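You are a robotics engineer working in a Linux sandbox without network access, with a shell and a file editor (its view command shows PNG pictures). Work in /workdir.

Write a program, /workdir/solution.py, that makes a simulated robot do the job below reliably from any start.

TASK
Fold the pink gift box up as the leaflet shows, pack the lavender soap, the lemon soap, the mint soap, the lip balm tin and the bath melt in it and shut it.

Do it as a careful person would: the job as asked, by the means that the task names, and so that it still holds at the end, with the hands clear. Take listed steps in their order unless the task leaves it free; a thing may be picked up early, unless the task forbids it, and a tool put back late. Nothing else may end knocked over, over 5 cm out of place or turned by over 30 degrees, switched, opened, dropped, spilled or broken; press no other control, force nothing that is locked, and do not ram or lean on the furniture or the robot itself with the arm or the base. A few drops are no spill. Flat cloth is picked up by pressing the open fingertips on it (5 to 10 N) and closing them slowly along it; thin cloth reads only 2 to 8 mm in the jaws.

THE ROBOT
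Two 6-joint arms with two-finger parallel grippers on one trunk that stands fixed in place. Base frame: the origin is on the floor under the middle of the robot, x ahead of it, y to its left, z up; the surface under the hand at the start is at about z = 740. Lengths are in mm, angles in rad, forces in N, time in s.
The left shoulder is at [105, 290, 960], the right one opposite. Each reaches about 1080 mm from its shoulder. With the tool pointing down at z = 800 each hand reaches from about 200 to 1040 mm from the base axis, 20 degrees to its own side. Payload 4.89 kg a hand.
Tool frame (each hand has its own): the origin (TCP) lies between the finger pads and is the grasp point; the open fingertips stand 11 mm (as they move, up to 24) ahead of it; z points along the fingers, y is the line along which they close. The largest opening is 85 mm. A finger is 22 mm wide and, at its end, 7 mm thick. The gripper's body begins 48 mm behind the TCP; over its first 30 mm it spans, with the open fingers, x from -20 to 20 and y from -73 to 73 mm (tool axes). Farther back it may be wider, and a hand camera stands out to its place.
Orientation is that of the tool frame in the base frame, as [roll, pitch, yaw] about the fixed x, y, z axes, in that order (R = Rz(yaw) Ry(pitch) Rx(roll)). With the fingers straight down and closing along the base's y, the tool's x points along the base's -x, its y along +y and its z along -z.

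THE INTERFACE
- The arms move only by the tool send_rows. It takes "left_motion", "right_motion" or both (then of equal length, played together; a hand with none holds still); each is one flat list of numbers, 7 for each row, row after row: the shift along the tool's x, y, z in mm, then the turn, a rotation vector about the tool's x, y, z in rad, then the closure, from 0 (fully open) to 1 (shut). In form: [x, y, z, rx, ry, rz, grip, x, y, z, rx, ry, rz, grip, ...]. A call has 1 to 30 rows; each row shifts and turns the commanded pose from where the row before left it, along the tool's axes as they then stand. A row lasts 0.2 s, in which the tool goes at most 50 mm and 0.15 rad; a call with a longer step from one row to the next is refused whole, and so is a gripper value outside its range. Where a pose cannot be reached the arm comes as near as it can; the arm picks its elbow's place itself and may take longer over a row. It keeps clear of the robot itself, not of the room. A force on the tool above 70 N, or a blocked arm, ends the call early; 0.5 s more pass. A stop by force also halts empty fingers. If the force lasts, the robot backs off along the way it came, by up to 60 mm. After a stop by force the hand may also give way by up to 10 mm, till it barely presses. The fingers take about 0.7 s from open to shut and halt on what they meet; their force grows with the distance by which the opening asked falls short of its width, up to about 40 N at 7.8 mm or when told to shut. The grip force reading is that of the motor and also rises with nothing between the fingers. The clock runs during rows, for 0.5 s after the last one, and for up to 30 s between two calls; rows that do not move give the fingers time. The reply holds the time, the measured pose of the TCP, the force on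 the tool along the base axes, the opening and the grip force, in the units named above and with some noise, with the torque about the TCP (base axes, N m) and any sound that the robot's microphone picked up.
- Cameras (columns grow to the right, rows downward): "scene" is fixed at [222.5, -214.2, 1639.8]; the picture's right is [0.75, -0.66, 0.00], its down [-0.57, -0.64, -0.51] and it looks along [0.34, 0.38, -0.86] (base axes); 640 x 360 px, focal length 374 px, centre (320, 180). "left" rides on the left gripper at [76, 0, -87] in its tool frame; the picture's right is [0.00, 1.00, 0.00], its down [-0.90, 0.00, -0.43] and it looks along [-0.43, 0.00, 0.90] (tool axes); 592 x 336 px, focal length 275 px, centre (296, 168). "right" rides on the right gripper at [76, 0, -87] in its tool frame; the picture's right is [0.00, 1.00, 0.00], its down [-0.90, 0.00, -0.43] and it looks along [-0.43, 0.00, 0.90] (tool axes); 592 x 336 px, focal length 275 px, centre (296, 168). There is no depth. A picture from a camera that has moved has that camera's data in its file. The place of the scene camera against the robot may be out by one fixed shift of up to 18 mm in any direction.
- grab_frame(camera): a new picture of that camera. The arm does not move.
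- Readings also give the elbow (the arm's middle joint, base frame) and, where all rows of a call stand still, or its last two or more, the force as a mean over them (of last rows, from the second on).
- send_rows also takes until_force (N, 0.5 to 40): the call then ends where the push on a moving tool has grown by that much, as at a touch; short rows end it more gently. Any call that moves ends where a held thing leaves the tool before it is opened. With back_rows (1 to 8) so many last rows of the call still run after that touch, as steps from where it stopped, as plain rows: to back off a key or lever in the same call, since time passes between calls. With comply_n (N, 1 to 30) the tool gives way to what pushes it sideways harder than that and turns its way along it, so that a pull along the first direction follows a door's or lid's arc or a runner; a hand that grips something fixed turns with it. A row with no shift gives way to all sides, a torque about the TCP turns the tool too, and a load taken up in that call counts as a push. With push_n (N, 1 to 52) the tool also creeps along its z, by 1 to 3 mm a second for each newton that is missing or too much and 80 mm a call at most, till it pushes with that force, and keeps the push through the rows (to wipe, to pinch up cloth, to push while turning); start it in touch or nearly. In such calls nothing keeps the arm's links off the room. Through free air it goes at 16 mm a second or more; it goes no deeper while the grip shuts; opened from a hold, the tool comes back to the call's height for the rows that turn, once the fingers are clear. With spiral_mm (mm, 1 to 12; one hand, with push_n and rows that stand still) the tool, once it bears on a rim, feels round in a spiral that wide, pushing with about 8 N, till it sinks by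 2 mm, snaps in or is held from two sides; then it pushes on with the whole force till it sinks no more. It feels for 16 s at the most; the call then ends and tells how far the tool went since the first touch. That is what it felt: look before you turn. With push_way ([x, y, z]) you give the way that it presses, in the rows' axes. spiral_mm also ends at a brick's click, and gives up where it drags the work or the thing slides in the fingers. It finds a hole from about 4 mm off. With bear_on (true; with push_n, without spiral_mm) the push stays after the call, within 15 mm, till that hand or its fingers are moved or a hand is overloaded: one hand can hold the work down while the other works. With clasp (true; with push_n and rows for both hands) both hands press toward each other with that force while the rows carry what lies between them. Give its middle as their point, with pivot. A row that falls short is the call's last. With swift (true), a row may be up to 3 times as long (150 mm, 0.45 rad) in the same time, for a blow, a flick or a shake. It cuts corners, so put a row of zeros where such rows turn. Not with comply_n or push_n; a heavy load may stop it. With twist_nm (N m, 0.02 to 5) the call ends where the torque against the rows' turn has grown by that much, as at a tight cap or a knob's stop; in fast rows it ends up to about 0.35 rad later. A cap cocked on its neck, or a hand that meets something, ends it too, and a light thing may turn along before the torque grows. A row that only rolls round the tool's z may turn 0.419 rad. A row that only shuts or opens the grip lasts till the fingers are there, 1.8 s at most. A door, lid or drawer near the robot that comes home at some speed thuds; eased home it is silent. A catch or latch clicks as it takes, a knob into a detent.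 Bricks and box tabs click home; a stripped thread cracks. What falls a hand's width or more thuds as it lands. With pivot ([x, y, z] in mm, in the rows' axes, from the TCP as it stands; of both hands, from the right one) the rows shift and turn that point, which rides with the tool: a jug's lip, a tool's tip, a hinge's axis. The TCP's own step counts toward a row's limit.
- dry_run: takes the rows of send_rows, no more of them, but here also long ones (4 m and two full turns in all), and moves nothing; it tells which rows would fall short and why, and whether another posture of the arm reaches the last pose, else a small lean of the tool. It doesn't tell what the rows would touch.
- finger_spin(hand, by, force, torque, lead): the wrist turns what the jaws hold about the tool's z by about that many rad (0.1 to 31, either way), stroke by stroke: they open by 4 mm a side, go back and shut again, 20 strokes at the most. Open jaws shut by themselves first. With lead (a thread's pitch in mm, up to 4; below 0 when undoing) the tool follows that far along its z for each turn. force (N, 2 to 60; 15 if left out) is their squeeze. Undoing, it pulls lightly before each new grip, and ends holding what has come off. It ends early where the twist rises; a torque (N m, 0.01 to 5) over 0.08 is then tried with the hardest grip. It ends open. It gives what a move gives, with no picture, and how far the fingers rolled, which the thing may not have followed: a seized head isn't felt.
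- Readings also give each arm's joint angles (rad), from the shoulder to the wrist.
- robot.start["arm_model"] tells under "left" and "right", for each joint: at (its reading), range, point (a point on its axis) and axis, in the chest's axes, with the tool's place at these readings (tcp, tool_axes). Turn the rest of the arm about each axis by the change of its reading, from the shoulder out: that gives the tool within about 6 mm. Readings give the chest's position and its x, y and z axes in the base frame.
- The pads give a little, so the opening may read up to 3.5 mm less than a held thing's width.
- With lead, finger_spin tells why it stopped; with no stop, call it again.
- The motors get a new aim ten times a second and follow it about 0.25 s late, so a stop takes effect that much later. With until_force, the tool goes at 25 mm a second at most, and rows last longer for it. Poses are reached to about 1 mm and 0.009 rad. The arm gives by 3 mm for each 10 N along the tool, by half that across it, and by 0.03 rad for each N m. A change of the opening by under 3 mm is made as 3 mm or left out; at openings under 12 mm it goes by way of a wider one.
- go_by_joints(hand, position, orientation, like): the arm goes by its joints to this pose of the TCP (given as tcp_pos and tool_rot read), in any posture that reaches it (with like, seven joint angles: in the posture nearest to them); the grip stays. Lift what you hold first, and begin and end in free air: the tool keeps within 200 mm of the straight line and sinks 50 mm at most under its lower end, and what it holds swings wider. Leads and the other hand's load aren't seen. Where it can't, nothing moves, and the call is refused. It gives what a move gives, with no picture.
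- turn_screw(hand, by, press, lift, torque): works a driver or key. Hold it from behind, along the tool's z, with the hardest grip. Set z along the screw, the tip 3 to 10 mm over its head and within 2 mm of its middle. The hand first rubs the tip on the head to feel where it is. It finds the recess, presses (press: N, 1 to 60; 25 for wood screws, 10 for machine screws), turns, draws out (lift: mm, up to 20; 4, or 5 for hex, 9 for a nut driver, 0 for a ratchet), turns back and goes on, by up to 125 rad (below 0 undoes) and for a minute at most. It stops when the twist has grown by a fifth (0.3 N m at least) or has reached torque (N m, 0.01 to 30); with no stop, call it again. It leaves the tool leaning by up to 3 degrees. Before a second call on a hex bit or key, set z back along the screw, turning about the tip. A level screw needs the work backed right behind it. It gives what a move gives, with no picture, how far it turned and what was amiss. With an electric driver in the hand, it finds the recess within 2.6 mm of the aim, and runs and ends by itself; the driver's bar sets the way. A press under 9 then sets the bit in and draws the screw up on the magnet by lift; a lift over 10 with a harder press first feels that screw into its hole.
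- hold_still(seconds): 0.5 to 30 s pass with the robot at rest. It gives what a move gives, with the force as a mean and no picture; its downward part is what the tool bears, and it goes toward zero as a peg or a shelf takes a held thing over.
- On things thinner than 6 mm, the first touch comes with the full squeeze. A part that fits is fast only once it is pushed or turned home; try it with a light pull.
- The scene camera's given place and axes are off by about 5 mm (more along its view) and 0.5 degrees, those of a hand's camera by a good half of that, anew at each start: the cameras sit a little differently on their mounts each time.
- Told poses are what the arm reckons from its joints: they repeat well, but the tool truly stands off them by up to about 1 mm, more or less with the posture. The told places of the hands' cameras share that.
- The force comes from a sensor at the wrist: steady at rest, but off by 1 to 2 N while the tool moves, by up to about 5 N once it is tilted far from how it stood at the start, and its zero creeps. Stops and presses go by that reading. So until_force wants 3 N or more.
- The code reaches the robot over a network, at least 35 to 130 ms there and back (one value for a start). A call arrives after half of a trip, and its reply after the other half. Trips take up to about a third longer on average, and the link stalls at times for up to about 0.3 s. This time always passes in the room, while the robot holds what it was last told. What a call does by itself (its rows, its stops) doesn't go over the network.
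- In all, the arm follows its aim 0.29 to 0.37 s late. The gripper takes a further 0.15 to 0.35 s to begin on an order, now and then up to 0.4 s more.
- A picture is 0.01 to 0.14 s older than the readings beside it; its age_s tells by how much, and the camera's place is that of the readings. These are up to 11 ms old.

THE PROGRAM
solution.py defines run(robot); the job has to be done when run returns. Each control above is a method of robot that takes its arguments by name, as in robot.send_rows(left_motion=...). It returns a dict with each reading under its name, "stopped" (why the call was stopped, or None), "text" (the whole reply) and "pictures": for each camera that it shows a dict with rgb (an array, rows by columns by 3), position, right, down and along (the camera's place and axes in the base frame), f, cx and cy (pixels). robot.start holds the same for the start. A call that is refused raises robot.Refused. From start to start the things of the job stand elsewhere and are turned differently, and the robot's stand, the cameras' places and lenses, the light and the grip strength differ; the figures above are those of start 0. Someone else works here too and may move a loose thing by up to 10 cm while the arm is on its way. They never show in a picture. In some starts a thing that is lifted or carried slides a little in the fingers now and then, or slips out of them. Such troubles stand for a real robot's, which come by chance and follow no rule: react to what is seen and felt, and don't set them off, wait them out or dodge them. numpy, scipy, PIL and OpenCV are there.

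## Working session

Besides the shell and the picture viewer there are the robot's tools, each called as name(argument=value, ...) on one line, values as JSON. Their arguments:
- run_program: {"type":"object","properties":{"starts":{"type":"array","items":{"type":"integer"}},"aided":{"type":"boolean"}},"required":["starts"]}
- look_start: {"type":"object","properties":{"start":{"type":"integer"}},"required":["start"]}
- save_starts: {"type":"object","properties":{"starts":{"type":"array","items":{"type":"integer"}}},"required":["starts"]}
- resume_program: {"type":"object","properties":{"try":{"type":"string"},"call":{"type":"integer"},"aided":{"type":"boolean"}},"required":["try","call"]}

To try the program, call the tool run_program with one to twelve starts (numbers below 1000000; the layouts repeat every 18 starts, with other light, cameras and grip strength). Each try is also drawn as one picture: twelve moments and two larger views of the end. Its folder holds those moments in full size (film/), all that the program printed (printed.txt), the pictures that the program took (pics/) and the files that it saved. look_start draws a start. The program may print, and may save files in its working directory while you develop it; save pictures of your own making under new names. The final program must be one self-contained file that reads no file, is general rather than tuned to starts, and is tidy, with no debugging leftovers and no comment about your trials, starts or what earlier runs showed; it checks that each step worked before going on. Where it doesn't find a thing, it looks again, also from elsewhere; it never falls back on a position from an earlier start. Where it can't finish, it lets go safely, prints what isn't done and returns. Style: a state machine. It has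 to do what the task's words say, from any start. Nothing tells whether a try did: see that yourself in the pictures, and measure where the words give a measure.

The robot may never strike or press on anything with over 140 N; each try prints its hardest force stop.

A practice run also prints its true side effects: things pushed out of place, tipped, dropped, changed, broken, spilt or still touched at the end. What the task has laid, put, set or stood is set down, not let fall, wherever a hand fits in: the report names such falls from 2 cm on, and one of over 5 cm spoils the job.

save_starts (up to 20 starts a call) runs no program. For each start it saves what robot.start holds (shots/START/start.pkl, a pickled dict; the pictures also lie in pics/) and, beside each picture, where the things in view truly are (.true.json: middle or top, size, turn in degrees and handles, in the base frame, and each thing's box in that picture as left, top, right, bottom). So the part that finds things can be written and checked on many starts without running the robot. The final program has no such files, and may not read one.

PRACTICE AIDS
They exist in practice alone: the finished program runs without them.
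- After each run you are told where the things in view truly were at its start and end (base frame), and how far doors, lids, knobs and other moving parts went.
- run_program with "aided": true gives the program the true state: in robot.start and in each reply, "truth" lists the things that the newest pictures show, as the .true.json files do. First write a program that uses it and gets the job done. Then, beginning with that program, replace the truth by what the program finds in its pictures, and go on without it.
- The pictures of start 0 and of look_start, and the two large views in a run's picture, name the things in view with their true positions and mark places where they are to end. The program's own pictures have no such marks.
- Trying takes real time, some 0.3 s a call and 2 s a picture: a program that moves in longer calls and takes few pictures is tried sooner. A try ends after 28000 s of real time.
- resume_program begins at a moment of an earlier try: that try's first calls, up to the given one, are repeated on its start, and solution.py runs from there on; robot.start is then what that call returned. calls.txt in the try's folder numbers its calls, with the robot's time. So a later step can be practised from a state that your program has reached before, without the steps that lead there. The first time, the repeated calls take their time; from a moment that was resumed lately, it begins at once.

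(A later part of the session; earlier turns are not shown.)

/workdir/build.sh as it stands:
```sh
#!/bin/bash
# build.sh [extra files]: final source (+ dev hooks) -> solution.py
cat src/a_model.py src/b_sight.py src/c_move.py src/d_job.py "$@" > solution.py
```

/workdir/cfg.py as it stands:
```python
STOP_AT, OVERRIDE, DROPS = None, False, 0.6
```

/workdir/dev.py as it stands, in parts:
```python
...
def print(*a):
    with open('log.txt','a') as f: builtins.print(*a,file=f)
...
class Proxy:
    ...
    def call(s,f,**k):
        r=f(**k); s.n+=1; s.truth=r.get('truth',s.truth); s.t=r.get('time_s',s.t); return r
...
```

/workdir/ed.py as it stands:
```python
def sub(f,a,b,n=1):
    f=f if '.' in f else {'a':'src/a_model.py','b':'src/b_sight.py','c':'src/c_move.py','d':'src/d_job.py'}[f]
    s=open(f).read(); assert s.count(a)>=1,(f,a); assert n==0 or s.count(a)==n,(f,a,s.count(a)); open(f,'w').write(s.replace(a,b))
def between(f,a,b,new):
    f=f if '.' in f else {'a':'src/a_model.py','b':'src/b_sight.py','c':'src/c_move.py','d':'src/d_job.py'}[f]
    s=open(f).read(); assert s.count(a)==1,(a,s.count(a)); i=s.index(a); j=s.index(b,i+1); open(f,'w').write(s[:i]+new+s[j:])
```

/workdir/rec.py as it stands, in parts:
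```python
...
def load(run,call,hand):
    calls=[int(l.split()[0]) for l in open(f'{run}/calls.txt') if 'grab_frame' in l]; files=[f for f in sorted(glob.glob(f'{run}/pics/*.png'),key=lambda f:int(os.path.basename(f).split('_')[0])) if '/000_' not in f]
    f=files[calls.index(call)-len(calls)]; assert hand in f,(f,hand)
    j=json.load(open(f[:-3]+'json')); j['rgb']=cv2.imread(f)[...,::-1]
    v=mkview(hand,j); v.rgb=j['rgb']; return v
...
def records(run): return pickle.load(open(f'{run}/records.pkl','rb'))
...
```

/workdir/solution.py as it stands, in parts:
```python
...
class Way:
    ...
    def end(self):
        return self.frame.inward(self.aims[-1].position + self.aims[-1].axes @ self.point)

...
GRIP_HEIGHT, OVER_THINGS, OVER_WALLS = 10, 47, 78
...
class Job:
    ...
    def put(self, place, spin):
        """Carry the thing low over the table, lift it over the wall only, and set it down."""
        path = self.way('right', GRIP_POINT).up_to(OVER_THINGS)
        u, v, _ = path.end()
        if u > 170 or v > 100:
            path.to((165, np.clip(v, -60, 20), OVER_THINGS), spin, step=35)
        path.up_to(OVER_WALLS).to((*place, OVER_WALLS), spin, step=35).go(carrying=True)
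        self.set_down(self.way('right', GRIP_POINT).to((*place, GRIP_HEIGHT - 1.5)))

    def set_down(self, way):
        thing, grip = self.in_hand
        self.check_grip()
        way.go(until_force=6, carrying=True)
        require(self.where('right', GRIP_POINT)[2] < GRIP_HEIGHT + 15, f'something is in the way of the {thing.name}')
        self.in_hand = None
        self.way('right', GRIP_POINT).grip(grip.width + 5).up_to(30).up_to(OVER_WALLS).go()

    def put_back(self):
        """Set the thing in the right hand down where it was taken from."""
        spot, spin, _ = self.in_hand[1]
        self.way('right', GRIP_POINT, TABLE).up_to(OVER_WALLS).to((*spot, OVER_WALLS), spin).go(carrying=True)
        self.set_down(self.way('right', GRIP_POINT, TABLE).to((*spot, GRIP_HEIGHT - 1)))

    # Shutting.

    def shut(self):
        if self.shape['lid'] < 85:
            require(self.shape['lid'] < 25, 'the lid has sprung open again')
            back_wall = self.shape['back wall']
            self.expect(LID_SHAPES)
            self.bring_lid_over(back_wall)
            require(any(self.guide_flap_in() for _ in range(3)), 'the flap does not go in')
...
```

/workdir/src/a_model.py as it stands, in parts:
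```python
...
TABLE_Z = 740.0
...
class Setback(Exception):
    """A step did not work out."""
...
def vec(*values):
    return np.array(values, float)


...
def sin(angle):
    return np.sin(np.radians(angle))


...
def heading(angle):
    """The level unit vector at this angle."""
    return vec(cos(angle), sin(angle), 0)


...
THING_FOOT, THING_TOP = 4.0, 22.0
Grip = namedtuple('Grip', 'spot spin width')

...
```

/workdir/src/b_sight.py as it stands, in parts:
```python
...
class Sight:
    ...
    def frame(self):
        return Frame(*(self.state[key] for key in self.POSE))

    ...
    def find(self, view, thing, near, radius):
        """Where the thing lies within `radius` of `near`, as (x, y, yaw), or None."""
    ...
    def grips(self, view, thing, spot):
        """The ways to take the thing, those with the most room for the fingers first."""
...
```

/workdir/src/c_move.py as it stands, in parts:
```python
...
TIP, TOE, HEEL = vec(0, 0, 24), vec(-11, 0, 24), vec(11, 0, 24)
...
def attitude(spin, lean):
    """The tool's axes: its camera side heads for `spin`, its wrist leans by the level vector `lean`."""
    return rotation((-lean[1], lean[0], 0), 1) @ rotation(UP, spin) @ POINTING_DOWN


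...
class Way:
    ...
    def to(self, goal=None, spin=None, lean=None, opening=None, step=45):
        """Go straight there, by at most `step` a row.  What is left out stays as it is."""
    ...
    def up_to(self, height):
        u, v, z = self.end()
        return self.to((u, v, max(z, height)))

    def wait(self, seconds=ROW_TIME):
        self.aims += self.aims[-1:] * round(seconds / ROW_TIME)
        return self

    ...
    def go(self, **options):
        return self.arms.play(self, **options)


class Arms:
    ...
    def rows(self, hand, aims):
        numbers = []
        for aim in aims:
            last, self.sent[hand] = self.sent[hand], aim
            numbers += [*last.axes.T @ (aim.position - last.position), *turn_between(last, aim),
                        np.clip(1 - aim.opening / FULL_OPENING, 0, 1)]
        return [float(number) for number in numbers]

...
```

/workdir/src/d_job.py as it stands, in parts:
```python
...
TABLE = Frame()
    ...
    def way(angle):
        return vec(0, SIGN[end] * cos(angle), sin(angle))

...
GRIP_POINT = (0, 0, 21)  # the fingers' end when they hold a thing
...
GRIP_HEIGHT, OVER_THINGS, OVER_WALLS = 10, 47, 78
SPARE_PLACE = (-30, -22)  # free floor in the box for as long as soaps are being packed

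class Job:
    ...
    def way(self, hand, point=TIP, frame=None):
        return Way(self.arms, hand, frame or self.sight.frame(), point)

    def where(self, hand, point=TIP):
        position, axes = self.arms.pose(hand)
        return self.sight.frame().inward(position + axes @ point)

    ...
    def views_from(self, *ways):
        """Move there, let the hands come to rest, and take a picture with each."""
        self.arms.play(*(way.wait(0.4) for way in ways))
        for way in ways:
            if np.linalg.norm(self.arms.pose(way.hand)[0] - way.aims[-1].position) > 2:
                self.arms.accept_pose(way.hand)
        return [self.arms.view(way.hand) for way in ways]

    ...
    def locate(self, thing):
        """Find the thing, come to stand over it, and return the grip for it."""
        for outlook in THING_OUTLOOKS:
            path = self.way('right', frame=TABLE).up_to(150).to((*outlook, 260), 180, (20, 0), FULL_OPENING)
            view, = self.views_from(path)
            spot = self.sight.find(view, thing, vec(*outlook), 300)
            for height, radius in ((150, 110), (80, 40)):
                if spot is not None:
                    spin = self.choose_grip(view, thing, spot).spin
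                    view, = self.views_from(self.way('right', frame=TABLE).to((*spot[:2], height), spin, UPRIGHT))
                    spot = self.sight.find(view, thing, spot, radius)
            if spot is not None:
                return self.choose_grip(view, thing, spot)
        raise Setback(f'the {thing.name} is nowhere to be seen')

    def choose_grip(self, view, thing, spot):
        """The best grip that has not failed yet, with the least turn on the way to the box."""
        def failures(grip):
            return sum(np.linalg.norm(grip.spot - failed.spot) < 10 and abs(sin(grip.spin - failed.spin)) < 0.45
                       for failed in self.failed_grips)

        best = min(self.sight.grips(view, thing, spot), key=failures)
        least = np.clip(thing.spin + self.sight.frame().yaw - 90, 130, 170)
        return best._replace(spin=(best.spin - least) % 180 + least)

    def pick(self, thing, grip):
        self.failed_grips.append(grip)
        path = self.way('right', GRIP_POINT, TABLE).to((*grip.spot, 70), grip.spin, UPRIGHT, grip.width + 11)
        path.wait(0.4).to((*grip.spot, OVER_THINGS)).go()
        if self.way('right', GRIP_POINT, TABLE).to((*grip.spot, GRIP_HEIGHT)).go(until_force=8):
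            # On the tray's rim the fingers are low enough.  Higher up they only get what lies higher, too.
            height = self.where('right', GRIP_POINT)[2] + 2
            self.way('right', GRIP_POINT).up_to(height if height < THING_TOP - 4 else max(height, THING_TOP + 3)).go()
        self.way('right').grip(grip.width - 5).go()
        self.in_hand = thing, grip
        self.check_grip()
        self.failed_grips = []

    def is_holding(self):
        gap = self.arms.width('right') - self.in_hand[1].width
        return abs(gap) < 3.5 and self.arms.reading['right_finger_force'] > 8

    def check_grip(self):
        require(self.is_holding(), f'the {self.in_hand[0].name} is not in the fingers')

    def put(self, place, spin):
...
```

```bash
cd /workdir && cat src/c_move.py; cat dev.py; sed -n 100,200p runs/033_start30/dry.txt | cut -c1-150; cat dry2.py
```

```text
# ---------------------------------------------------------------- moving

FULL_OPENING, ROW_TIME, ROWS_A_CALL = 85.0, 0.2, 30
STIFFNESS = vec(4, 4, 3)  # newtons for each mm that a hand gives way
LEAST_SPIN = {'left': -8, 'right': 48}  # each wrist is kept within one turn from this heading
POINTING_DOWN = np.diag([1.0, -1.0, -1.0])
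UPRIGHT = (0, 0)
# Points of the tool: the end of the shut fingers, and its edges away from and toward the camera.
TIP, TOE, HEEL = vec(0, 0, 24), vec(-11, 0, 24), vec(11, 0, 24)

Aim = namedtuple('Aim', 'position axes opening')


def attitude(spin, lean):
    """The tool's axes: its camera side heads for `spin`, its wrist leans by the level vector `lean`."""
    return rotation((-lean[1], lean[0], 0), 1) @ rotation(UP, spin) @ POINTING_DOWN


def spin_and_lean(axes):
    back = -axes[:, 2]
    level = np.hypot(*back[:2])
    lean = back[:2] / max(level, 1e-9) * np.degrees(np.arctan2(level, back[2]))
    x = (attitude(0, lean) @ POINTING_DOWN).T @ axes[:, 0]
    return np.degrees(np.arctan2(x[1], x[0])), lean


def turn_between(start, end):
    """The rotation vector from one aim to another, in radians about the tool's axes."""
    return Rotation.from_matrix(start.axes.T @ end.axes).as_rotvec()


def part_way(start, end, share):
    return Aim(start.position + share * (end.position - start.position),
               start.axes @ Rotation.from_rotvec(share * turn_between(start, end)).as_matrix(), end.opening)


class Way:
    """A path for one hand, told by where a point of its tool goes in a frame."""

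    def __init__(self, arms, hand, frame, point):
        self.arms, self.hand, self.frame, self.point = arms, hand, frame, vec(*point)
        self.aims = [arms.aim[hand]]

    def end(self):
        return self.frame.inward(self.aims[-1].position + self.aims[-1].axes @ self.point)

    def to(self, goal=None, spin=None, lean=None, opening=None, step=45):
        """Go straight there, by at most `step` a row.  What is left out stays as it is."""
        start, (start_spin, start_lean) = self.end(), spin_and_lean(self.frame.axes.T @ self.aims[-1].axes)
        least = LEAST_SPIN[self.hand] - self.frame.yaw
        start_spin = (start_spin - least) % 360 + least
        shift = np.zeros(3) if goal is None else vec(*goal) - start
        twist = 0 if spin is None else (spin - least) % 360 + least - start_spin
        tilt = np.zeros(2) if lean is None else vec(*lean[:2]) - start_lean
        opening = self.aims[-1].opening if opening is None else opening
        length, turn = np.linalg.norm(shift), np.radians(abs(twist) + np.linalg.norm(tilt))
        count = int(np.ceil(max(1, length / step, turn / 0.14, (length + turn * np.linalg.norm(self.point)) / 48)))
        for share in np.arange(1, count + 1) / count:
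            axes = self.frame.axes @ attitude(start_spin + share * twist, start_lean + share * tilt)
            self.aims.append(Aim(self.frame.outward(start + share * shift) - axes @ self.point, axes, opening))
        return self

    def through(self, goals, step=45):
        for goal in goals:
            self.to(goal, step=step)
        return self

    def up_to(self, height):
        u, v, z = self.end()
        return self.to((u, v, max(z, height)))

    def wait(self, seconds=ROW_TIME):
        self.aims += self.aims[-1:] * round(seconds / ROW_TIME)
        return self

    def grip(self, opening):
        return self.to(opening=opening).wait(0.6)

    def go(self, **options):
        return self.arms.play(self, **options)


class Arms:
    """Plays ways on the robot.  `aim` is where each hand is meant to be, `sent` where the robot
    takes it to be commanded; the two part when a call is stopped."""

    def __init__(self, robot):
        self.robot, self.reading, self.clicks = robot, robot.start, 0
        self.shoulder = {hand: vec(*robot.start['arm_model'][hand]['point'][0][:2]) for hand in HANDS}
        self.aim = {hand: Aim(*self.pose(hand), min(self.width(hand), FULL_OPENING)) for hand in HANDS}
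        self.sent = dict(self.aim)

    def pose(self, hand):
        return (vec(*self.reading[f'{hand}_tcp_pos']) - TABLE_Z * UP,
                Rotation.from_euler('xyz', self.reading[f'{hand}_tool_rot']).as_matrix())

    def force(self, hand):
        return vec(*self.reading[f'{hand}_ft_force'])

    def width(self, hand):
        return self.reading[f'{hand}_width']

    def measured(self, hand):
        return Aim(*self.pose(hand), self.aim[hand].opening)

    def accept_pose(self, hand):
        self.aim[hand] = self.sent[hand] = self.measured(hand)

    def has_followed(self, hand, slack):
        """Whether the hand is where it was sent, but for what it gives way under load."""
        give = np.linalg.norm(self.force(hand)) / STIFFNESS.min()
        return np.linalg.norm(self.pose(hand)[0] - self.sent[hand].position) < slack + give

    def reach_left(self, hand, points):
        """By how much these places of the wrist are within the arm's reach and clear of both shoulders."""
        distances = {side: np.linalg.norm(points[:, :2] - self.shoulder[side], axis=1) for side in HANDS}
        return min(905 - distances[hand].max(), min(map(min, distances.values())) - 285)

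    def rows(self, hand, aims):
        numbers = []
        for aim in aims:
            last, self.sent[hand] = self.sent[hand], aim
            numbers += [*last.axes.T @ (aim.position - last.position), *turn_between(last, aim),
                        np.clip(1 - aim.opening / FULL_OPENING, 0, 1)]
        return [float(number) for number in numbers]

    def play(self, *ways, carrying=False, slack=10, **options):
        """Move the hands along their ways together.  True where they ended early, at a touch."""
        count = max(len(way.aims) for way in ways)
        pending = {way.hand: (way.aims + way.aims[-1:] * count)[1:count] for way in ways}
        self.aim.update({hand: aims[-1] for hand, aims in pending.items()})
        while any(pending.values()):
            motions = {f'{hand}_motion': self.rows(hand, aims[:ROWS_A_CALL]) for hand, aims in pending.items()}
            self.reading = self.robot.send_rows(**motions, **options)
            self.clicks += self.reading['text'].count('click')
            stop = self.reading['stopped']
            if not stop:
                require(all(self.has_followed(hand, slack) for hand in pending), 'an arm could not reach')
                pending = {hand: aims[ROWS_A_CALL:] for hand, aims in pending.items()}
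            elif 'left the tool' in stop and not carrying:
                pending = self.resumed(pending, int(re.search(r'row (\d+)', stop)[1]))
            else:
                require('changed by as much' in stop, stop.split(';')[0])
                for way in ways:
                    self.accept_pose(way.hand)
                return True
        return False

    def resumed(self, pending, row):
        """What remains after a stop in this row, led into from where both hands now stand."""
        count, remaining = len(next(iter(pending.values()))), {}
        for hand in HANDS:
            aims = pending.get(hand, [self.aim[hand]] * count)[min(row, count) - 1:]
            self.sent[hand] = self.measured(hand)
            remaining[hand] = [part_way(self.sent[hand], aims[0], share) for share in (0.25, 0.5, 0.75)] + aims
        return remaining

    def view(self, hand):
        position, axes = self.pose(hand)
        finger = np.array([(x, self.width(hand) / 2 + y, z) for x in (-13, 13)
                           for y, z in ((-2, 13), (10, 13), (-2, -30), (22, -30))])
        fingers = [position + (finger * (1, side, 1)) @ axes.T for side in (-1, 1)]
        return View(hand, self.robot.grab_frame(camera=hand)['pictures'][hand], fingers)




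# ======== development hooks
import builtins, os, pickle, sys, time, traceback
STOP_AT, OVERRIDE, BEGIN, DROPS = None, False, None, 0
DROPPED={}
def print(*a):
    with open('log.txt','a') as f: builtins.print(*a,file=f)
def _f(v,n=1): return '('+' '.join('%.*f'%(n,x) for x in v)+')'
NAMES={'flap':'lid flap','left wing':'left lid wing','right wing':'right lid wing'}
def true_state(truth):
    T={t['name'].replace('pink gift box ',''):t for t in truth}
    if 'pink gift box' not in T: return None,T
    b=T['pink gift box']; S={k:T[NAMES.get(k,k)]['now'] for k in PANELS if NAMES.get(k,k) in T}
    S['tipped']=float(b['tilt']>12)
    L={'back wall':(0,76.5),'lid':(0,124.5),'lid flap':(0,267.4),'left lid wing':(-87,195.9),'right lid wing':(87,195.9)} if S['tipped'] else {'back wall':(0,76.5),'front wall':(0,-76.5),'left side':(-91.5,0),'right side':(91.5,0)}
    if not S['tipped'] and abs(S.get('back wall',9))<1: L.update({'lid flap':(0,267.4),'left lid wing':(-87,195.9),'right lid wing':(87,195.9)})
    P=[(complex(*l),complex(*T[k]['pivot'][:2])) for k,l in L.items() if k in T]
    if not S['tipped']: P.append((0j,complex(*b['centre'][:2])))
    if S['tipped'] and len(P)<3: return None,T
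    if len(P)>2:
        l,w=np.array(P).T; r=((w-w.mean())*np.conj(l-l.mean())).sum(); r/=abs(r); o=w.mean()-r*l.mean()
        S.update(x=o.real,y=o.imag,yaw=float(np.degrees(np.angle(r))))
    else: S.update(x=b['centre'][0],y=b['centre'][1],yaw=b['yaw'])
    return S,T
def short(k): return ''.join(w[0] for w in k.split())+('d' if k=='lid' else '')
class Proxy:
    def __init__(s,r): s.r=r; s.start=r.start; s.Refused=r.Refused; s.n=0; s.truth=r.start.get('truth',[]); s.seen={}; s.t=0; s.last=r.start
    def call(s,f,**k):
        r=f(**k); s.n+=1; s.truth=r.get('truth',s.truth); s.t=r.get('time_s',s.t); return r
    def grab_frame(s,**k): return s.call(s.r.grab_frame,**k)
    def send_rows(s,**k):
        f=sys._getframe(1); drop=False
        while f.f_back and not isinstance(f.f_locals.get('self'),Job): f=f.f_back
        if DROPS and f.f_code.co_name=='put':
            name=JOB.in_hand[0].name; rng=np.random.default_rng(int(s.t*100))
            if DROPPED.get(name,0)<1 and rng.random()<DROPS:
                DROPPED[name]=1; drop=True; rows=np.array(k['right_motion']).reshape(-1,7); i=rng.integers(1,max(2,len(rows)-1)) if rng.random()<.5 else rng.integers(1,4)
                rows[i:,6]-=16/85; k['right_motion']=[float(x) for x in rows[:i+3].ravel()]
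        r=s.call(s.r.send_rows,**k)
        S,T=true_state(s.truth); fr=Frame(S['x'],S['y'],S['yaw']) if S else JOB.sight.frame(); o=[]
        for h in HANDS:
            if h+'_motion' in k:
                p=vec(*r[h+'_tcp_pos'])-TABLE_Z*UP+Rotation.from_euler('xyz',r[h+'_tool_rot']).as_matrix()@TIP
                o+=[h[0],_f(fr.inward(p)),'F'+_f(vec(*r[h+'_ft_force'])@fr.axes,0),'w%.0f/%.0f'%(r[h+'_width'],r[h+'_finger_force'])]
        for key,v in (S or {}).items():
            if abs(v-s.seen.get(key,0))>(.9 if key in('x','y','yaw','tipped') else 2.5): s.seen[key]=v; o.append('%s=%.0f'%(short(key) if key!='yaw' else 'yaw',v))
        o+=[l[:110] for l in r['text'].split('\n') if l.startswith(('heard','stopped')) or 'short' in l or 'reach' in l]
        print('#%d %.0fs %s'%(s.n,s.t,f.f_code.co_name),*o)
        if drop: JOB.arms.reading=r; raise Setback('DEV DROP of '+name)
        return r
RECORDS=[]
def record(kind,views,**k):
    RECORDS.append(dict(kind=kind,calls=[(v.call,v.hand) for v in views],truth=PROXY.truth,**k)); pickle.dump(RECORDS,open('records.pkl','wb'))
_view=Arms.view
def _v(s,hand):
    v=_view(s,hand); v.call=PROXY.n; return v
Arms.view=_v
def compare(tag,s,views,ok,before,choices,t0):
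    record(tag,views,before=before,after=dict(s.state),choices=choices)
    S,T=true_state(PROXY.truth); a=s.agreement(views); head='  %s #%d ok=%d a=%.2f cpu %.1f'%(tag.upper(),PROXY.n,ok,a,time.process_time()-t0)
    if not S: print(head,_f([s.state[k] for k in Sight.POSE]),*['%s=%.0f'%(short(k),s.state[k]) for c in choices for k in c[0]]); return ok
    e=Frame(S['x'],S['y'],S['yaw']).inward((s.state['x'],s.state['y'],0)); dy=(s.state['yaw']-S['yaw']+180)%360-180
    bad=[k for k in S if k not in Sight.POSE and abs(S[k]-s.state[k])>(5 if k!='tipped' else .5)]
    over=OVERRIDE and tag=='track' and (not ok or np.hypot(*e[:2])>(3.5 if s.state['left',0] else 12) or abs(dy)>1.5 or any(k=='tipped' or abs(S[k]-s.state[k])>14 for k in bad))
    print(head,'err',_f([e[0],e[1],dy]),*['%s=%.0f/%.0f'%(short(k),s.state[k],S[k]) for k in bad],'OVERRIDE' if over else '')
    if over: s.state.update(S); return True
    return ok or (OVERRIDE and tag=='calibrate')
_track,_cal,_find,_room=Sight.track,Sight.calibrate,Sight.find,Sight.room
def _t(s,views,choices=()):
    b=dict(s.state); t0=time.process_time(); return compare('track',s,views,_track(s,views,choices),b,choices,t0)
def _c(s,views):
    b=dict(s.state); t0=time.process_time(); r=compare('calibrate',s,views,_cal(s,views),b,(),t0); print('  mounts',_f([s.state[k] for k in Sight.MOUNTS],2)); return r
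def _fi(s,view,thing,near,radius):
    r=_find(s,view,thing,near,radius); t=true_state(PROXY.truth)[1].get(thing.name)
    record('find',[view],before=dict(s.state),thing=thing.name,near=near,radius=radius)
    there=t is not None and np.abs(vec(*t['centre'][:2])-near[:2]).max()<radius
    e=None if r is None or t is None else vec(*(r[:2]-t['centre'][:2]),(r[2]-t['yaw']+90)%180-90 if thing.length>thing.width else 0)
    over=OVERRIDE and t is not None and ((there and (r is None or np.abs(e).max()>(6 if radius<50 else 25))) or (not there and r is not None))
    if r is not None or there or radius>20: print('  FIND #%d %s r%d'%(PROXY.n,thing.name,radius),None if r is None else _f(r) if e is None else 'err'+_f(e),'' if t is None or (not t.get('tilt') and t['centre'][2]<755) else 'TILT %s z%.0f'%(t.get('tilt'),t['centre'][2]-740),'OVERRIDE' if over else '')
    if over: return vec(*t['centre'][:2],t['yaw']) if there else None
    return r
def _r(s,views):
    r=_room(s,views); np.save('room.npy',r.astype(np.float16)); return r
Sight.track,Sight.calibrate,Sight.find,Sight.room=_t,_c,_fi,_r
class Stop(Exception): pass
def wrap(state):
    f=getattr(Job,state.name.lower())
    def g(s):
        print('== %s after #%d'%(state.name,PROXY.n))
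        pickle.dump(dict(state=state.name,n=PROXY.n,shape=dict(s.shape),room=s.room,first_hand=s.first_hand,packed={t.name for t in s.packed},choices=s.choices),open('job_%03d.pkl'%PROXY.n,'wb'))
        if state.name==STOP_AT: raise Stop
        return f(s)
    setattr(Job,state.name.lower(),g)
for _s in list(State)[:-1]: wrap(_s)
def run(robot):
    global PROXY,JOB
    PROXY=Proxy(robot); JOB=Job(PROXY)
    if BEGIN:
        JOB.state=State[BEGIN['state']]; JOB.shape.update(BEGIN['shape']); JOB.first_hand=BEGIN['first_hand']; JOB.packed={t for t in THINGS if t.name in BEGIN['packed']}; JOB.choices=BEGIN['choices']; JOB.room=np.full(MAP_SHAPE,99.); PROXY.n=BEGIN['n']
    try: JOB.run()
    except Stop: pass
    except Exception: print(traceback.format_exc()); builtins.print(traceback.format_exc().split('\n')[-2][:150])
(300, -330, 270) right hand would fall short: row 4 (row 4: the arm would meet the robot's body; short by 44.0 mm and 0.0 rad; no clear posture reache
(300, -330, 315) right hand would fall short: row 4 (row 4: the arm would meet the robot's body; short by 44.0 mm and 0.0 rad; no clear posture reache
(300, -330, 348) right hand would fall short: row 2, 3, 4 (row 2: joint 6 at its end (1 is at the shoulder); short by 4.0 mm and 0.035 rad; another po
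(300, -260, 135) every row is in reach
(300, -260, 180) every row is in reach
(300, -260, 225) every row is in reach
(300, -260, 270) every row is in reach
(300, -260, 315) every row is in reach
(300, -260, 348) every row is in reach
(300, -190, 135) every row is in reach
(300, -190, 180) every row is in reach
(300, -190, 225) every row is in reach
(300, -190, 270) every row is in reach
(300, -190, 315) every row is in reach
(300, -190, 348) every row is in reach
(300, -110, 135) every row is in reach
(300, -110, 180) every row is in reach
(300, -110, 225) every row is in reach
(300, -110, 270) every row is in reach
(300, -110, 315) every row is in reach
(300, -110, 348) every row is in reach
(300, -30, 135) every row is in reach
(300, -30, 180) every row is in reach
(300, -30, 225) every row is in reach
(300, -30, 270) every row is in reach
(300, -30, 315) every row is in reach
(300, -30, 348) every row is in reach

def run(robot):
    st=robot.start; out=open('dry.txt','w')
    def probe(poses):
        p,A=np.array(st['right_tcp_pos']),Rotation.from_euler('xyz',st['right_tool_rot']).as_matrix(); m=[]
        for x,y,z,spin,lean in poses:
            B=attitude(spin,lean); q=vec(x,y,z+TABLE_Z)-B@TIP
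            m+=[float(v) for v in(*A.T@(q-p),*Rotation.from_matrix(A.T@B).as_rotvec(),.4)]; p,A=q,B
        try: return robot.dry_run(right_motion=m)['text']
        except robot.Refused as e: return 'REFUSED '+str(e)
    for o in THING_OUTLOOKS: out.write('%s %s\n'%(o,probe([(*o,260,180,(20,0))]).replace('\n',' ')))
    for x in (215,240,265,300):
        for y in (-330,-260,-190,-110,-30):
            for spin in (135,180,225,270,315,348):
                out.write('%s %s\n'%((x,y,spin),probe([(400,-160,260,180,(20,0)),(x,y,150,spin,(0,0)),(x,y,80,spin,(0,0)),(x,y,7,spin,(0,0))]).replace('\n',' ')))
    out.close()
```

```bash
cd /workdir && ls; ls shots | head -50; python3 - <<'E'
import json,glob,os
import numpy as np
for s in sorted(int(x) for x in os.listdir('shots')):
    T={}
    for f in glob.glob(f'shots/{s}/pics/*.true.json'):
        d=json.load(open(f))
        d=d if isinstance(d,list) else d.get('things',d)
        for t in d: T[t['name']]=t
    o=[]
    for n in ['lavender soap','lemon soap','mint soap','lip balm tin','bath melt']:
        t=T.get(n)
        o.append('%s (%d,%d) d%d'%(n[:4],t['centre'][0],t['centre'][1],np.hypot(t['centre'][0]-105,t['centre'][1]+290)) if t else n[:4]+' -')
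    print(s,*o)
E
```

```text
build.sh
cfg.py
dev.py
dry.jsonl
dry.py
dry2.py
drymap.py
e1.py
e2.py
e3.py
e4.py
e5.py
e6.py
e7.py
ed.py
fake.py
lay.py
lib0.py
lib1.py
lib2.py
mkresume.py
mont.py
pics
poses.pkl
rec.py
rooms
round.pkl
runs
shots
solution.py
src
src_031
st.py
start0
t1.py
t2.py
t3.py
t4.py
t5.py
t6.py
t7.py
t8.py
t9.py
v
vis.py
0
1
10
11
12
13
14
15
16
17
2
3
4
5
6
7
8
9
0 lave (619,-43) d570 lemo (575,26) d566 mint (565,-77) d506 lip  (519,-8) d500 bath (490,-78) d439
1 lave (430,-253) d327 lemo (448,-173) d362 mint (367,-240) d266 lip  (383,-158) d307 bath (313,-187) d232
2 lave - lemo (484,-163) d399 mint - lip  (418,-168) d335 bath -
3 lave (401,-225) d303 lemo (481,-245) d378 mint (416,-163) d335 lip  (497,-181) d406 bath (470,-110) d406
4 lave (334,-142) d272 lemo (363,-219) d267 mint (394,-120) d335 lip  (425,-197) d333 bath (468,-134) d395
5 lave (560,-41) d518 lemo (498,-95) d438 mint (602,-89) d536 lip  (541,-145) d459 bath (614,-163) d524
6 lave (418,-244) d316 lemo (489,-285) d384 mint (450,-189) d359 lip  (523,-228) d422 bath (516,-153) d433
7 lave (553,-291) d448 lemo (562,-209) d464 mint (490,-284) d385 lip  (497,-201) d401 bath (430,-237) d329
8 lave (644,-142) d558 lemo (575,-97) d508 mint (610,-196) d513 lip  (539,-152) d455 bath (541,-228) d440
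9 lave (345,-61) d331 lemo (370,-139) d305 mint (405,-41) d389 lip  (433,-119) d369 bath (479,-59) d439
10 lave (552,-147) d469 lemo (472,-165) d387 mint (566,-209) d468 lip  (485,-229) d384 bath (541,-280) d436
11 lave (451,-79) d405 lemo (377,-115) d323 mint (479,-136) d404 lip  (406,-175) d322 bath (472,-211) d375
12 lave (255,-178) d187 lemo - mint (319,-179) d241 lip  (321,-262) d217 bath (383,-220) d286
13 lave (523,-93) d462 lemo (457,-45) d428 mint (486,-145) d407 lip  (417,-98) d366 bath (416,-173) d332
14 lave (339,-41) d341 lemo (361,-120) d307 mint (401,-24) d397 lip  (425,-103) d370 bath (473,-45) d442
15 lave (518,-157) d433 lemo (523,-239) d421 mint (582,-153) d496 lip  (589,-236) d487 bath (648,-189) d552
16 lave (422,-78) d381 lemo (501,-100) d439 mint (440,-16) d432 lip  (520,-37) d486 bath (496,34) d507
17 lave (519,-266) d414 lemo (558,-193) d463 mint (463,-236) d362 lip  (500,-162) d415 bath (425,-171) d341
```

```bash
cd /workdir && cat > dry3.py <<'E'

def run(robot):
    st=robot.start; out=open('dry.txt','w')
    def probe(poses):
        p,A=np.array(st['right_tcp_pos']),Rotation.from_euler('xyz',st['right_tool_rot']).as_matrix(); m=[]
        for x,y,z,spin,lean in poses:
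            B=attitude(spin,lean); q=vec(x,y,z+TABLE_Z)-B@TIP
            m+=[float(v) for v in(*A.T@(q-p),*Rotation.from_matrix(A.T@B).as_rotvec(),.4)]; p,A=q,B
        try: return robot.dry_run(right_motion=m)['text']
        except robot.Refused as e: return 'REFUSED '+str(e)
    for x,y in ((255,-261),(240,-300),(280,-330),(230,-240),(330,-330),(300,-380)):
        for spin in range(135,350,30):
            o=[]
            for l in (-30,-22,-15,-8,0,8,15,22,30):
                L=l*heading(spin)
                t=probe([(400,-160,260,180,(20,0)),(x,y,150,spin,L),(x,y,80,spin,L),(x,y,7,spin,L)])
                o.append('%3d'%l if 'every row' in t else '  .')
            out.write('%s %s\n'%((x,y,spin),' '.join(o)))
    out.close()
E
./build.sh dry3.py; grep -h "lemon" runs/032_start30/*.txt | head -5; python3 - <<'E'
import pickle
R=pickle.load(open('/workdir/runs/032_start30/records.pkl','rb'))
for r in R:
    for t in r['truth']:
        if t['name'] in('lemon soap',) or 'tray' in t['name']: last=t; print(t) if r is R[-1] or r is R[0] else None
E
```

```text
{'name': 'lemon soap', 'centre': [255.0, -261.0, 753.0], 'size': [52.0, 34.0, 18.0], 'yaw': -91.0, 'tilt': 0, 'foot_top_z': [744.0, 762.0]}
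{'name': 'lemon soap', 'centre': [255.0, -261.0, 753.0], 'size': [52.0, 34.0, 18.0], 'yaw': -91.0, 'tilt': 0, 'foot_top_z': [744.0, 762.0]}
```

run_program(starts=[30], aided=true)

```text
start 30: the program ran to its end; ended at 50 s after 432 calls; force stops 0; side effects: none; picture: runs/034_start30/film.png
truly, at the start (base frame, mm): pink gift box middle [472.0, 88.0, 741.0], turned -54.0 degrees; lavender soap middle [255.0, -179.0, 753.0], turned -91.0 degrees; pink gift box inside top [474.0, 89.0, 743.0], turned -54.0 degrees; lemon soap middle [255.0, -261.0, 753.0], turned -91.0 degrees; mint soap middle [319.0, -179.0, 753.0], turned -91.0 degrees; lip balm tin middle [321.0, -262.0, 753.0], turned -91.0 degrees; bath melt middle [383.0, -220.0, 753.0], turned -91.0 degrees; yellow towel middle [574.0, -524.0, 765.0], its own corners [[614.0, -465.0, 747.0], [674.0, -597.0, 757.0], [570.0, -567.0, 813.0], [490.0, -465.0, 747.0]], 30% lying open; small towel tub middle [600.0, -525.0, 762.0], turned -90.0 degrees; pink gift box right side middle [540.0, -6.0, 741.0], turned to 0.0 degrees (shut 90.0, open 0.0); pink gift box right back ear middle [621.0, 53.0, 741.0], turned to 0.0 degrees (shut 90.0, open 0.0); pink gift box back wall middle [554.0, 147.0, 741.0], turned to -0.0 degrees (shut 90.0, open 0.0); pink gift box right front ear middle [457.0, -66.0, 741.0], turned to -0.0 degrees (shut 90.0, open 0.0); pink gift box right lid wing middle [695.0, 120.0, 741.0], turned to 0.0 degrees (shut 90.0, open 0.0); pink gift box front wall middle [391.0, 28.0, 741.0], turned to -0.0 degrees (shut 90.0, open 0.0); pink gift box lid middle [631.0, 203.0, 741.0], turned to 0.0 degrees (shut 90.0, open 0.0)
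truly, at the end (base frame, mm): pink gift box middle [472.0, 88.0, 741.0], turned -54.0 degrees; lavender soap middle [255.0, -179.0, 753.0], turned -91.0 degrees; pink gift box inside top [474.0, 89.0, 743.0], turned -54.0 degrees; lemon soap middle [255.0, -261.0, 753.0], turned -91.0 degrees; mint soap middle [319.0, -179.0, 753.0], turned -91.0 degrees; lip balm tin middle [321.0, -262.0, 753.0], turned -91.0 degrees; bath melt middle [383.0, -220.0, 753.0], turned -91.0 degrees; yellow towel middle [574.0, -524.0, 765.0], its own corners [[614.0, -465.0, 747.0], [674.0, -597.0, 757.0], [570.0, -567.0, 813.0], [490.0, -465.0, 747.0]], 30% lying open; small towel tub middle [600.0, -525.0, 762.0], turned -90.0 degrees; pink gift box right side middle [540.0, -6.0, 741.0], turned to 0.0 degrees (shut 90.0, open 0.0); pink gift box right back ear middle [621.0, 53.0, 741.0], turned to 0.0 degrees (shut 90.0, open 0.0); pink gift box back wall middle [554.0, 147.0, 741.0], turned to -0.0 degrees (shut 90.0, open 0.0); pink gift box right front ear middle [457.0, -66.0, 741.0], turned to -0.0 degrees (shut 90.0, open 0.0); pink gift box right lid wing middle [695.0, 120.0, 741.0], turned to 0.0 degrees (shut 90.0, open 0.0); pink gift box front wall middle [391.0, 28.0, 741.0], turned to -0.0 degrees (shut 90.0, open 0.0); pink gift box lid middle [631.0, 203.0, 741.0], turned to 0.0 degrees (shut 90.0, open 0.0)
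truly, parts that move: pink gift box right side turns from 90 (shut) to 0 (open) degrees: 0 at the start, 0 to 0 on the way, 0 at the end; pink gift box right back ear turns from 90 (shut) to 0 (open) degrees: 0 at the start, 0 to 0 on the way, 0 at the end; pink gift box back wall turns from 90 (shut) to 0 (open) degrees: -0 at the start, -0 to -0 on the way, -0 at the end; pink gift box right front ear turns from 90 (shut) to 0 (open) degrees: -0 at the start, -0 to -0 on the way, -0 at the end; pink gift box right lid wing turns from 90 (shut) to 0 (open) degrees: 0 at the start, 0 to 0 on the way, 0 at the end; pink gift box front wall turns from 90 (shut) to 0 (open) degrees: -0 at the start, -0 to -0 on the way, -0 at the end; pink gift box lid turns from 90 (shut) to 0 (open) degrees: 0 at the start, 0 to 0 on the way, 0 at the end
```

```bash
cd /workdir && cat runs/034_start30/dry.txt
```

```text
(255, -261, 135) -30 -22   .   .   .   .   .   .   .
(255, -261, 165) -30 -22 -15  -8   .   .   .   .   .
(255, -261, 195) -30 -22 -15  -8   .   .   .   .   .
(255, -261, 225) -30 -22 -15  -8   .   .   .   .   .
(255, -261, 255) -30 -22 -15  -8   .   .   .   .   .
(255, -261, 285) -30 -22 -15   .   .   .   .   .   .
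(255, -261, 315)   .   .   .   .   .   .   .  22  30
(255, -261, 345)   .   .   .   .   .   8  15  22  30
(240, -300, 135) -30   .   .   .   .   .   .   .   .
(240, -300, 165) -30 -22   .   .   .   .   .   .   .
(240, -300, 195) -30 -22 -15   .   .   .   .   .   .
(240, -300, 225) -30 -22 -15   .   .   .   .   .   .
(240, -300, 255) -30 -22   .   .   .   .   .   .   .
(240, -300, 285)   .   .   .   .   .   .   .   .   .
(240, -300, 315)   .   .   .   .   .   .   .   .  30
(240, -300, 345)   .   .   .   .   .   .   .  22  30
(280, -330, 135) -30 -22 -15   .   .   .   .   .   .
(280, -330, 165) -30 -22 -15   .   .   .   .   .   .
(280, -330, 195) -30 -22 -15  -8   .   .   .   .   .
(280, -330, 225) -30 -22 -15  -8   .   .   .   .   .
(280, -330, 255) -30 -22 -15   .   .   .   .   .   .
(280, -330, 285) -30   .   .   .   .   .   .   .   .
(280, -330, 315)   .   .   .   .   .   .  15  22  30
(280, -330, 345)   .   .   .   .   .   .   .   .   .
(230, -240, 135) -30   .   .   .   .   .   .   .   .
(230, -240, 165) -30 -22 -15   .   .   .   .   .   .
(230, -240, 195) -30 -22 -15  -8   .   .   .   .   .
(230, -240, 225) -30 -22 -15  -8   .   .   .   .   .
(230, -240, 255) -30 -22 -15  -8   .   .   .   .   .
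(230, -240, 285)   .   .   .   .   .   .   .   .   .
(230, -240, 315)   .   .   .   .   .   .   .   .  30
(230, -240, 345)   .   .   .   .   .   .  15  22  30
(330, -330, 135) -30 -22 -15  -8   0   .   .   .   .
(330, -330, 165) -30 -22 -15  -8   0   .   .   .   .
(330, -330, 195) -30 -22 -15  -8   0   .   .   .   .
(330, -330, 225) -30 -22 -15  -8   0   .   .   .   .
(330, -330, 255) -30 -22 -15  -8   0   .   .   .   .
(330, -330, 285) -30 -22 -15  -8   0   8  15  22  30
(330, -330, 315)   .   .   .   .   0   8  15  22  30
(330, -330, 345)   .   .   .   .   0   8  15  22   .
(300, -380, 135) -30 -22 -15   .   .   .   .   .   .
(300, -380, 165) -30 -22 -15  -8   .   .   .   .   .
(300, -380, 195) -30 -22 -15  -8   .   .   .   .   .
(300, -380, 225) -30 -22 -15  -8   .   .   .   .   .
(300, -380, 255) -30 -22 -15   .   .   .   .   .   .
(300, -380, 285)   .   .   .   .   .   .   .  22  30
(300, -380, 315)   .   .   .   .   .   .  15  22  30
(300, -380, 345)   .   .   .   .   .   .   .   .   .
```

```bash
cd /workdir && cat > e8.py <<'E'
from ed import *
sub('a', "Grip = namedtuple('Grip', 'spot spin width')",
 "# A grip's `lean` is toward its `spin`, along the faces of the fingers.\nGrip = namedtuple('Grip', 'spot spin width lean', defaults=[0])")
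sub('c', '''    def play(self, *ways,''', '''    def can_follow(self, way):
        sent = dict(self.sent)
        motion = self.rows(way.hand, way.aims[:0:-3][::-1])
        self.sent = sent
        return 'fall short' not in self.robot.dry_run(**{f'{way.hand}_motion': motion})['text']

    def play(self, *ways,''')
sub('d', "SPARE_PLACE = ", "GRIP_LEANS = (0, -15, 15, -25, 25)  # close to its shoulder the hand only comes down aslant\nSPARE_PLACE = ")
between('d', "            for height, radius in ((150, 110), (80, 40)):", "    def is_holding(self):", '''            for height, radius in ((150, 110), (80, 40)):
                if spot is not None:
                    view, = self.views_from(self.over(self.choose_grip(view, thing, spot), height))
                    spot = self.sight.find(view, thing, spot, radius)
            if spot is not None:
                return self.choose_grip(view, thing, spot)
        raise Setback(f'the {thing.name} is nowhere to be seen')

    def over(self, grip, height, opening=None):
        path = self.way('right', GRIP_POINT, TABLE)
        return path.to((*grip.spot, height), grip.spin, grip.lean * heading(grip.spin), opening)

    def choose_grip(self, view, thing, spot):
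        """The best grip in reach that has not failed yet, with the least turn on the way to the box."""
        def failures(grip):
            return sum(np.linalg.norm(grip.spot - failed.spot) < 10 and abs(sin(grip.spin - failed.spin)) < 0.45
                       for failed in self.failed_grips)

        least = np.clip(thing.spin + self.sight.frame().yaw - 90, 130, 170)
        for grip in sorted(self.sight.grips(view, thing, spot), key=failures):
            for lean in GRIP_LEANS:
                grip = grip._replace(spin=(grip.spin - least) % 180 + least, lean=lean)
                if self.arms.can_follow(self.over(grip, 80).to((*grip.spot, 0))):
                    return grip
        raise Setback(f'the {thing.name} is out of reach')

    def pick(self, thing, grip):
        self.failed_grips.append(grip)
        self.over(grip, 70, grip.width + 11).wait(0.4).to((*grip.spot, OVER_THINGS)).go()
        if self.over(grip, GRIP_HEIGHT).go(until_force=8):
            # On the tray's rim the fingers are low enough.  Higher up they only get what lies higher, too.
            height = self.where('right', GRIP_POINT)[2] + 2
            self.way('right', GRIP_POINT).up_to(height if height < THING_TOP - 4 else max(height, THING_TOP + 3)).go()
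        self.way('right').grip(grip.width - 5).go()
        self.in_hand = thing, grip
        self.check_grip()
        self.failed_grips = []

''')
E
cat ed.py; python3 e8.py; grep -n "def is_holding" -A3 src/d_job.py; grep -n "def locate" -A22 src/d_job.py
```

```text
def sub(f,a,b,n=1):
    f=f if '.' in f else {'a':'src/a_model.py','b':'src/b_sight.py','c':'src/c_move.py','d':'src/d_job.py'}[f]
    s=open(f).read(); assert s.count(a)>=1,(f,a); assert n==0 or s.count(a)==n,(f,a,s.count(a)); open(f,'w').write(s.replace(a,b))
def between(f,a,b,new):
    f=f if '.' in f else {'a':'src/a_model.py','b':'src/b_sight.py','c':'src/c_move.py','d':'src/d_job.py'}[f]
    s=open(f).read(); assert s.count(a)==1,(a,s.count(a)); i=s.index(a); j=s.index(b,i+1); open(f,'w').write(s[:i]+new+s[j:])
630:    def is_holding(self):
631-        gap = self.arms.width('right') - self.in_hand[1].width
632-        return abs(gap) < 3.5 and self.arms.reading['right_finger_force'] > 8
633-
586:    def locate(self, thing):
587-        """Find the thing, come to stand over it, and return the grip for it."""
588-        for outlook in THING_OUTLOOKS:
589-            path = self.way('right', frame=TABLE).up_to(150).to((*outlook, 260), 180, (20, 0), FULL_OPENING)
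590-            view, = self.views_from(path)
591-            spot = self.sight.find(view, thing, vec(*outlook), 300)
592-            for height, radius in ((150, 110), (80, 40)):
593-                if spot is not None:
594-                    view, = self.views_from(self.over(self.choose_grip(view, thing, spot), height))
595-                    spot = self.sight.find(view, thing, spot, radius)
596-            if spot is not None:
597-                return self.choose_grip(view, thing, spot)
598-        raise Setback(f'the {thing.name} is nowhere to be seen')
599-
600-    def over(self, grip, height, opening=None):
601-        path = self.way('right', GRIP_POINT, TABLE)
602-        return path.to((*grip.spot, height), grip.spin, grip.lean * heading(grip.spin), opening)
603-
604-    def choose_grip(self, view, thing, spot):
605-        """The best grip in reach that has not failed yet, with the least turn on the way to the box."""
606-        def failures(grip):
607-            return sum(np.linalg.norm(grip.spot - failed.spot) < 10 and abs(sin(grip.spin - failed.spin)) < 0.45
608-                       for failed in self.failed_grips)
```

```bash
cd /workdir && cat > e9.py <<'E'
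from ed import *
sub('d', '''        u, v, _ = path.end()
        if u > 170 or v > 100:
            path.to((165, np.clip(v, -60, 20), OVER_THINGS), spin, step=35)
        path.up_to(OVER_WALLS).to((*place, OVER_WALLS), spin, step=35).go(carrying=True)
''', '''        (u, v, _), lean = path.end(), self.in_hand[1].lean * heading(spin)
        if u > 170 or v > 100:
            path.to((165, np.clip(v, -60, 20), OVER_THINGS), spin, lean, step=35)
        path.up_to(OVER_WALLS).to((*place, OVER_WALLS), spin, lean, step=35).go(carrying=True)
''')
between('d', "        spot, spin, _ = self.in_hand[1]", "    # Shutting.", '''        grip = self.in_hand[1]
        self.way('right', GRIP_POINT).up_to(OVER_WALLS).go(carrying=True)
        self.over(grip, OVER_WALLS).go(carrying=True)
        self.set_down(self.over(grip, GRIP_HEIGHT - 1))

''')
sub('dev.py', "    def grab_frame(s,**k):", """    def dry_run(s,**k):
        r=s.call(s.r.dry_run,**k)
        if 'every row' not in r['text']: print('  DRY',r['text'][:150])
        return r
    def grab_frame(s,**k):""")
E
python3 e9.py; echo "STOP_AT, OVERRIDE, DROPS = None, False, 0.5" > cfg.py; ./build.sh dev.py cfg.py; python3 -m pyflakes solution.py 2>/dev/null | head; python3 -c "import solution"; tail -5 runs/034_start30/calls.txt; cat fake.py | head -40
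```

```text
428 49.7 s dry_run
429 49.8 s dry_run
430 49.9 s dry_run
431 50.0 s dry_run
432 50.1 s dry_run
import sys,json,pickle,glob
for f in 'a_model b_sight c_move d_job'.split(): exec(compile(open(f'src/{f}.py').read(),f'src/{f}.py','exec'))
def require(c,m): pass
def seg(a,b,r,n): return [(*(np.array(a)+(np.array(b)-np.array(a))*t),r) for t in np.linspace(0,1,n)]
def hand_spheres(w):
    S=[]
    for s in(-1,1):
        S+=seg((0,s*(w/2+5),12),(0,s*(w/2+18),-25),12,4)+seg((0,s*(w/2*.3+34),-35),(0,s*35,-75),22,3)
        S+=[(82,s*25,-92,22),(82,s*25,-108,20),(-38,s*15,-105,22)]
    S+=[(50,0,-105,22)]+seg((0,0,-75),(0,0,-142),40,3)
    return np.array(S,float)
class Fake:
    class Refused(Exception): pass
    def __init__(s,st):
        s.start=st; s.m=st['arm_model']; s.q={h:np.array(s.m[h]['at']) for h in HANDS}; s.t=0; s.n=0
        s.cmd={h:(np.array(st[h+'_tcp_pos']),Rotation.from_euler('xyz',st[h+'_tool_rot']).as_matrix()) for h in HANDS}; s.w={h:85 for h in HANDS}
        s.tag=''; s.worst={}
    def fk(s,h,q):
        m=s.m[h]; R=np.eye(3); t=np.zeros(3); P=[];A=[]
        for i in range(7):
            p=R@m['point'][i]+t; a=R@m['axis'][i]; P.append(p); A.append(a)
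            if i==2: continue
            Q=Rotation.from_rotvec(a/np.linalg.norm(a)*(q[i]-m['at'][i])).as_matrix(); R=Q@R; t=Q@(t-p)+p
        z=vec(0,0,960); return R@m['tcp']+t+z,R@np.array(m['tool_axes']).T,np.array(P)+z,np.array(A)
    def ik(s,h):
        q=s.q[h]; p,R=s.cmd[h]; rg=np.array(s.m[h]['range'])
        for _ in range(12):
            pp,RR,P,A=s.fk(h,q); e=np.r_[p-pp,200*Rotation.from_matrix(R@RR.T).as_rotvec()]
            if np.linalg.norm(e)<.3: break
            J=np.hstack([np.cross(A,pp-P),200*A]).T
            q=np.clip(q+J.T@np.linalg.solve(J@J.T+50*np.eye(6),e),rg[:,0],rg[:,1])
        s.q[h]=q; H=hand_spheres(s.w[h]); H[:,:3]=H[:,:3]@RR.T+pp
        W=seg(P[6]+RR[:,2]*0,P[6]-RR[:,2]*150,42,4)+seg(P[5]-(P[6]+-RR[:,2]*100-P[5])*.5,P[6]-RR[:,2]*100,42,4)+seg(P[4]+(P[4]-P[5])*.35,P[5],44,4)+seg(P[3],P[4],45,9)
        return np.linalg.norm(e),H,np.array(W),q
    def note(s,k,v):
        k=(s.tag,k)
        if k not in s.worst or v<s.worst[k][0]: s.worst[k]=(v,s.n,s.line)
    def send_rows(s,left_motion=None,right_motion=None,**kw):
        M={h:np.reshape(m,(-1,7)) for h,m in zip(HANDS,(left_motion,right_motion)) if m}; n=len(next(iter(M.values()))); s.n+=1
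        f=sys._getframe(1)
```

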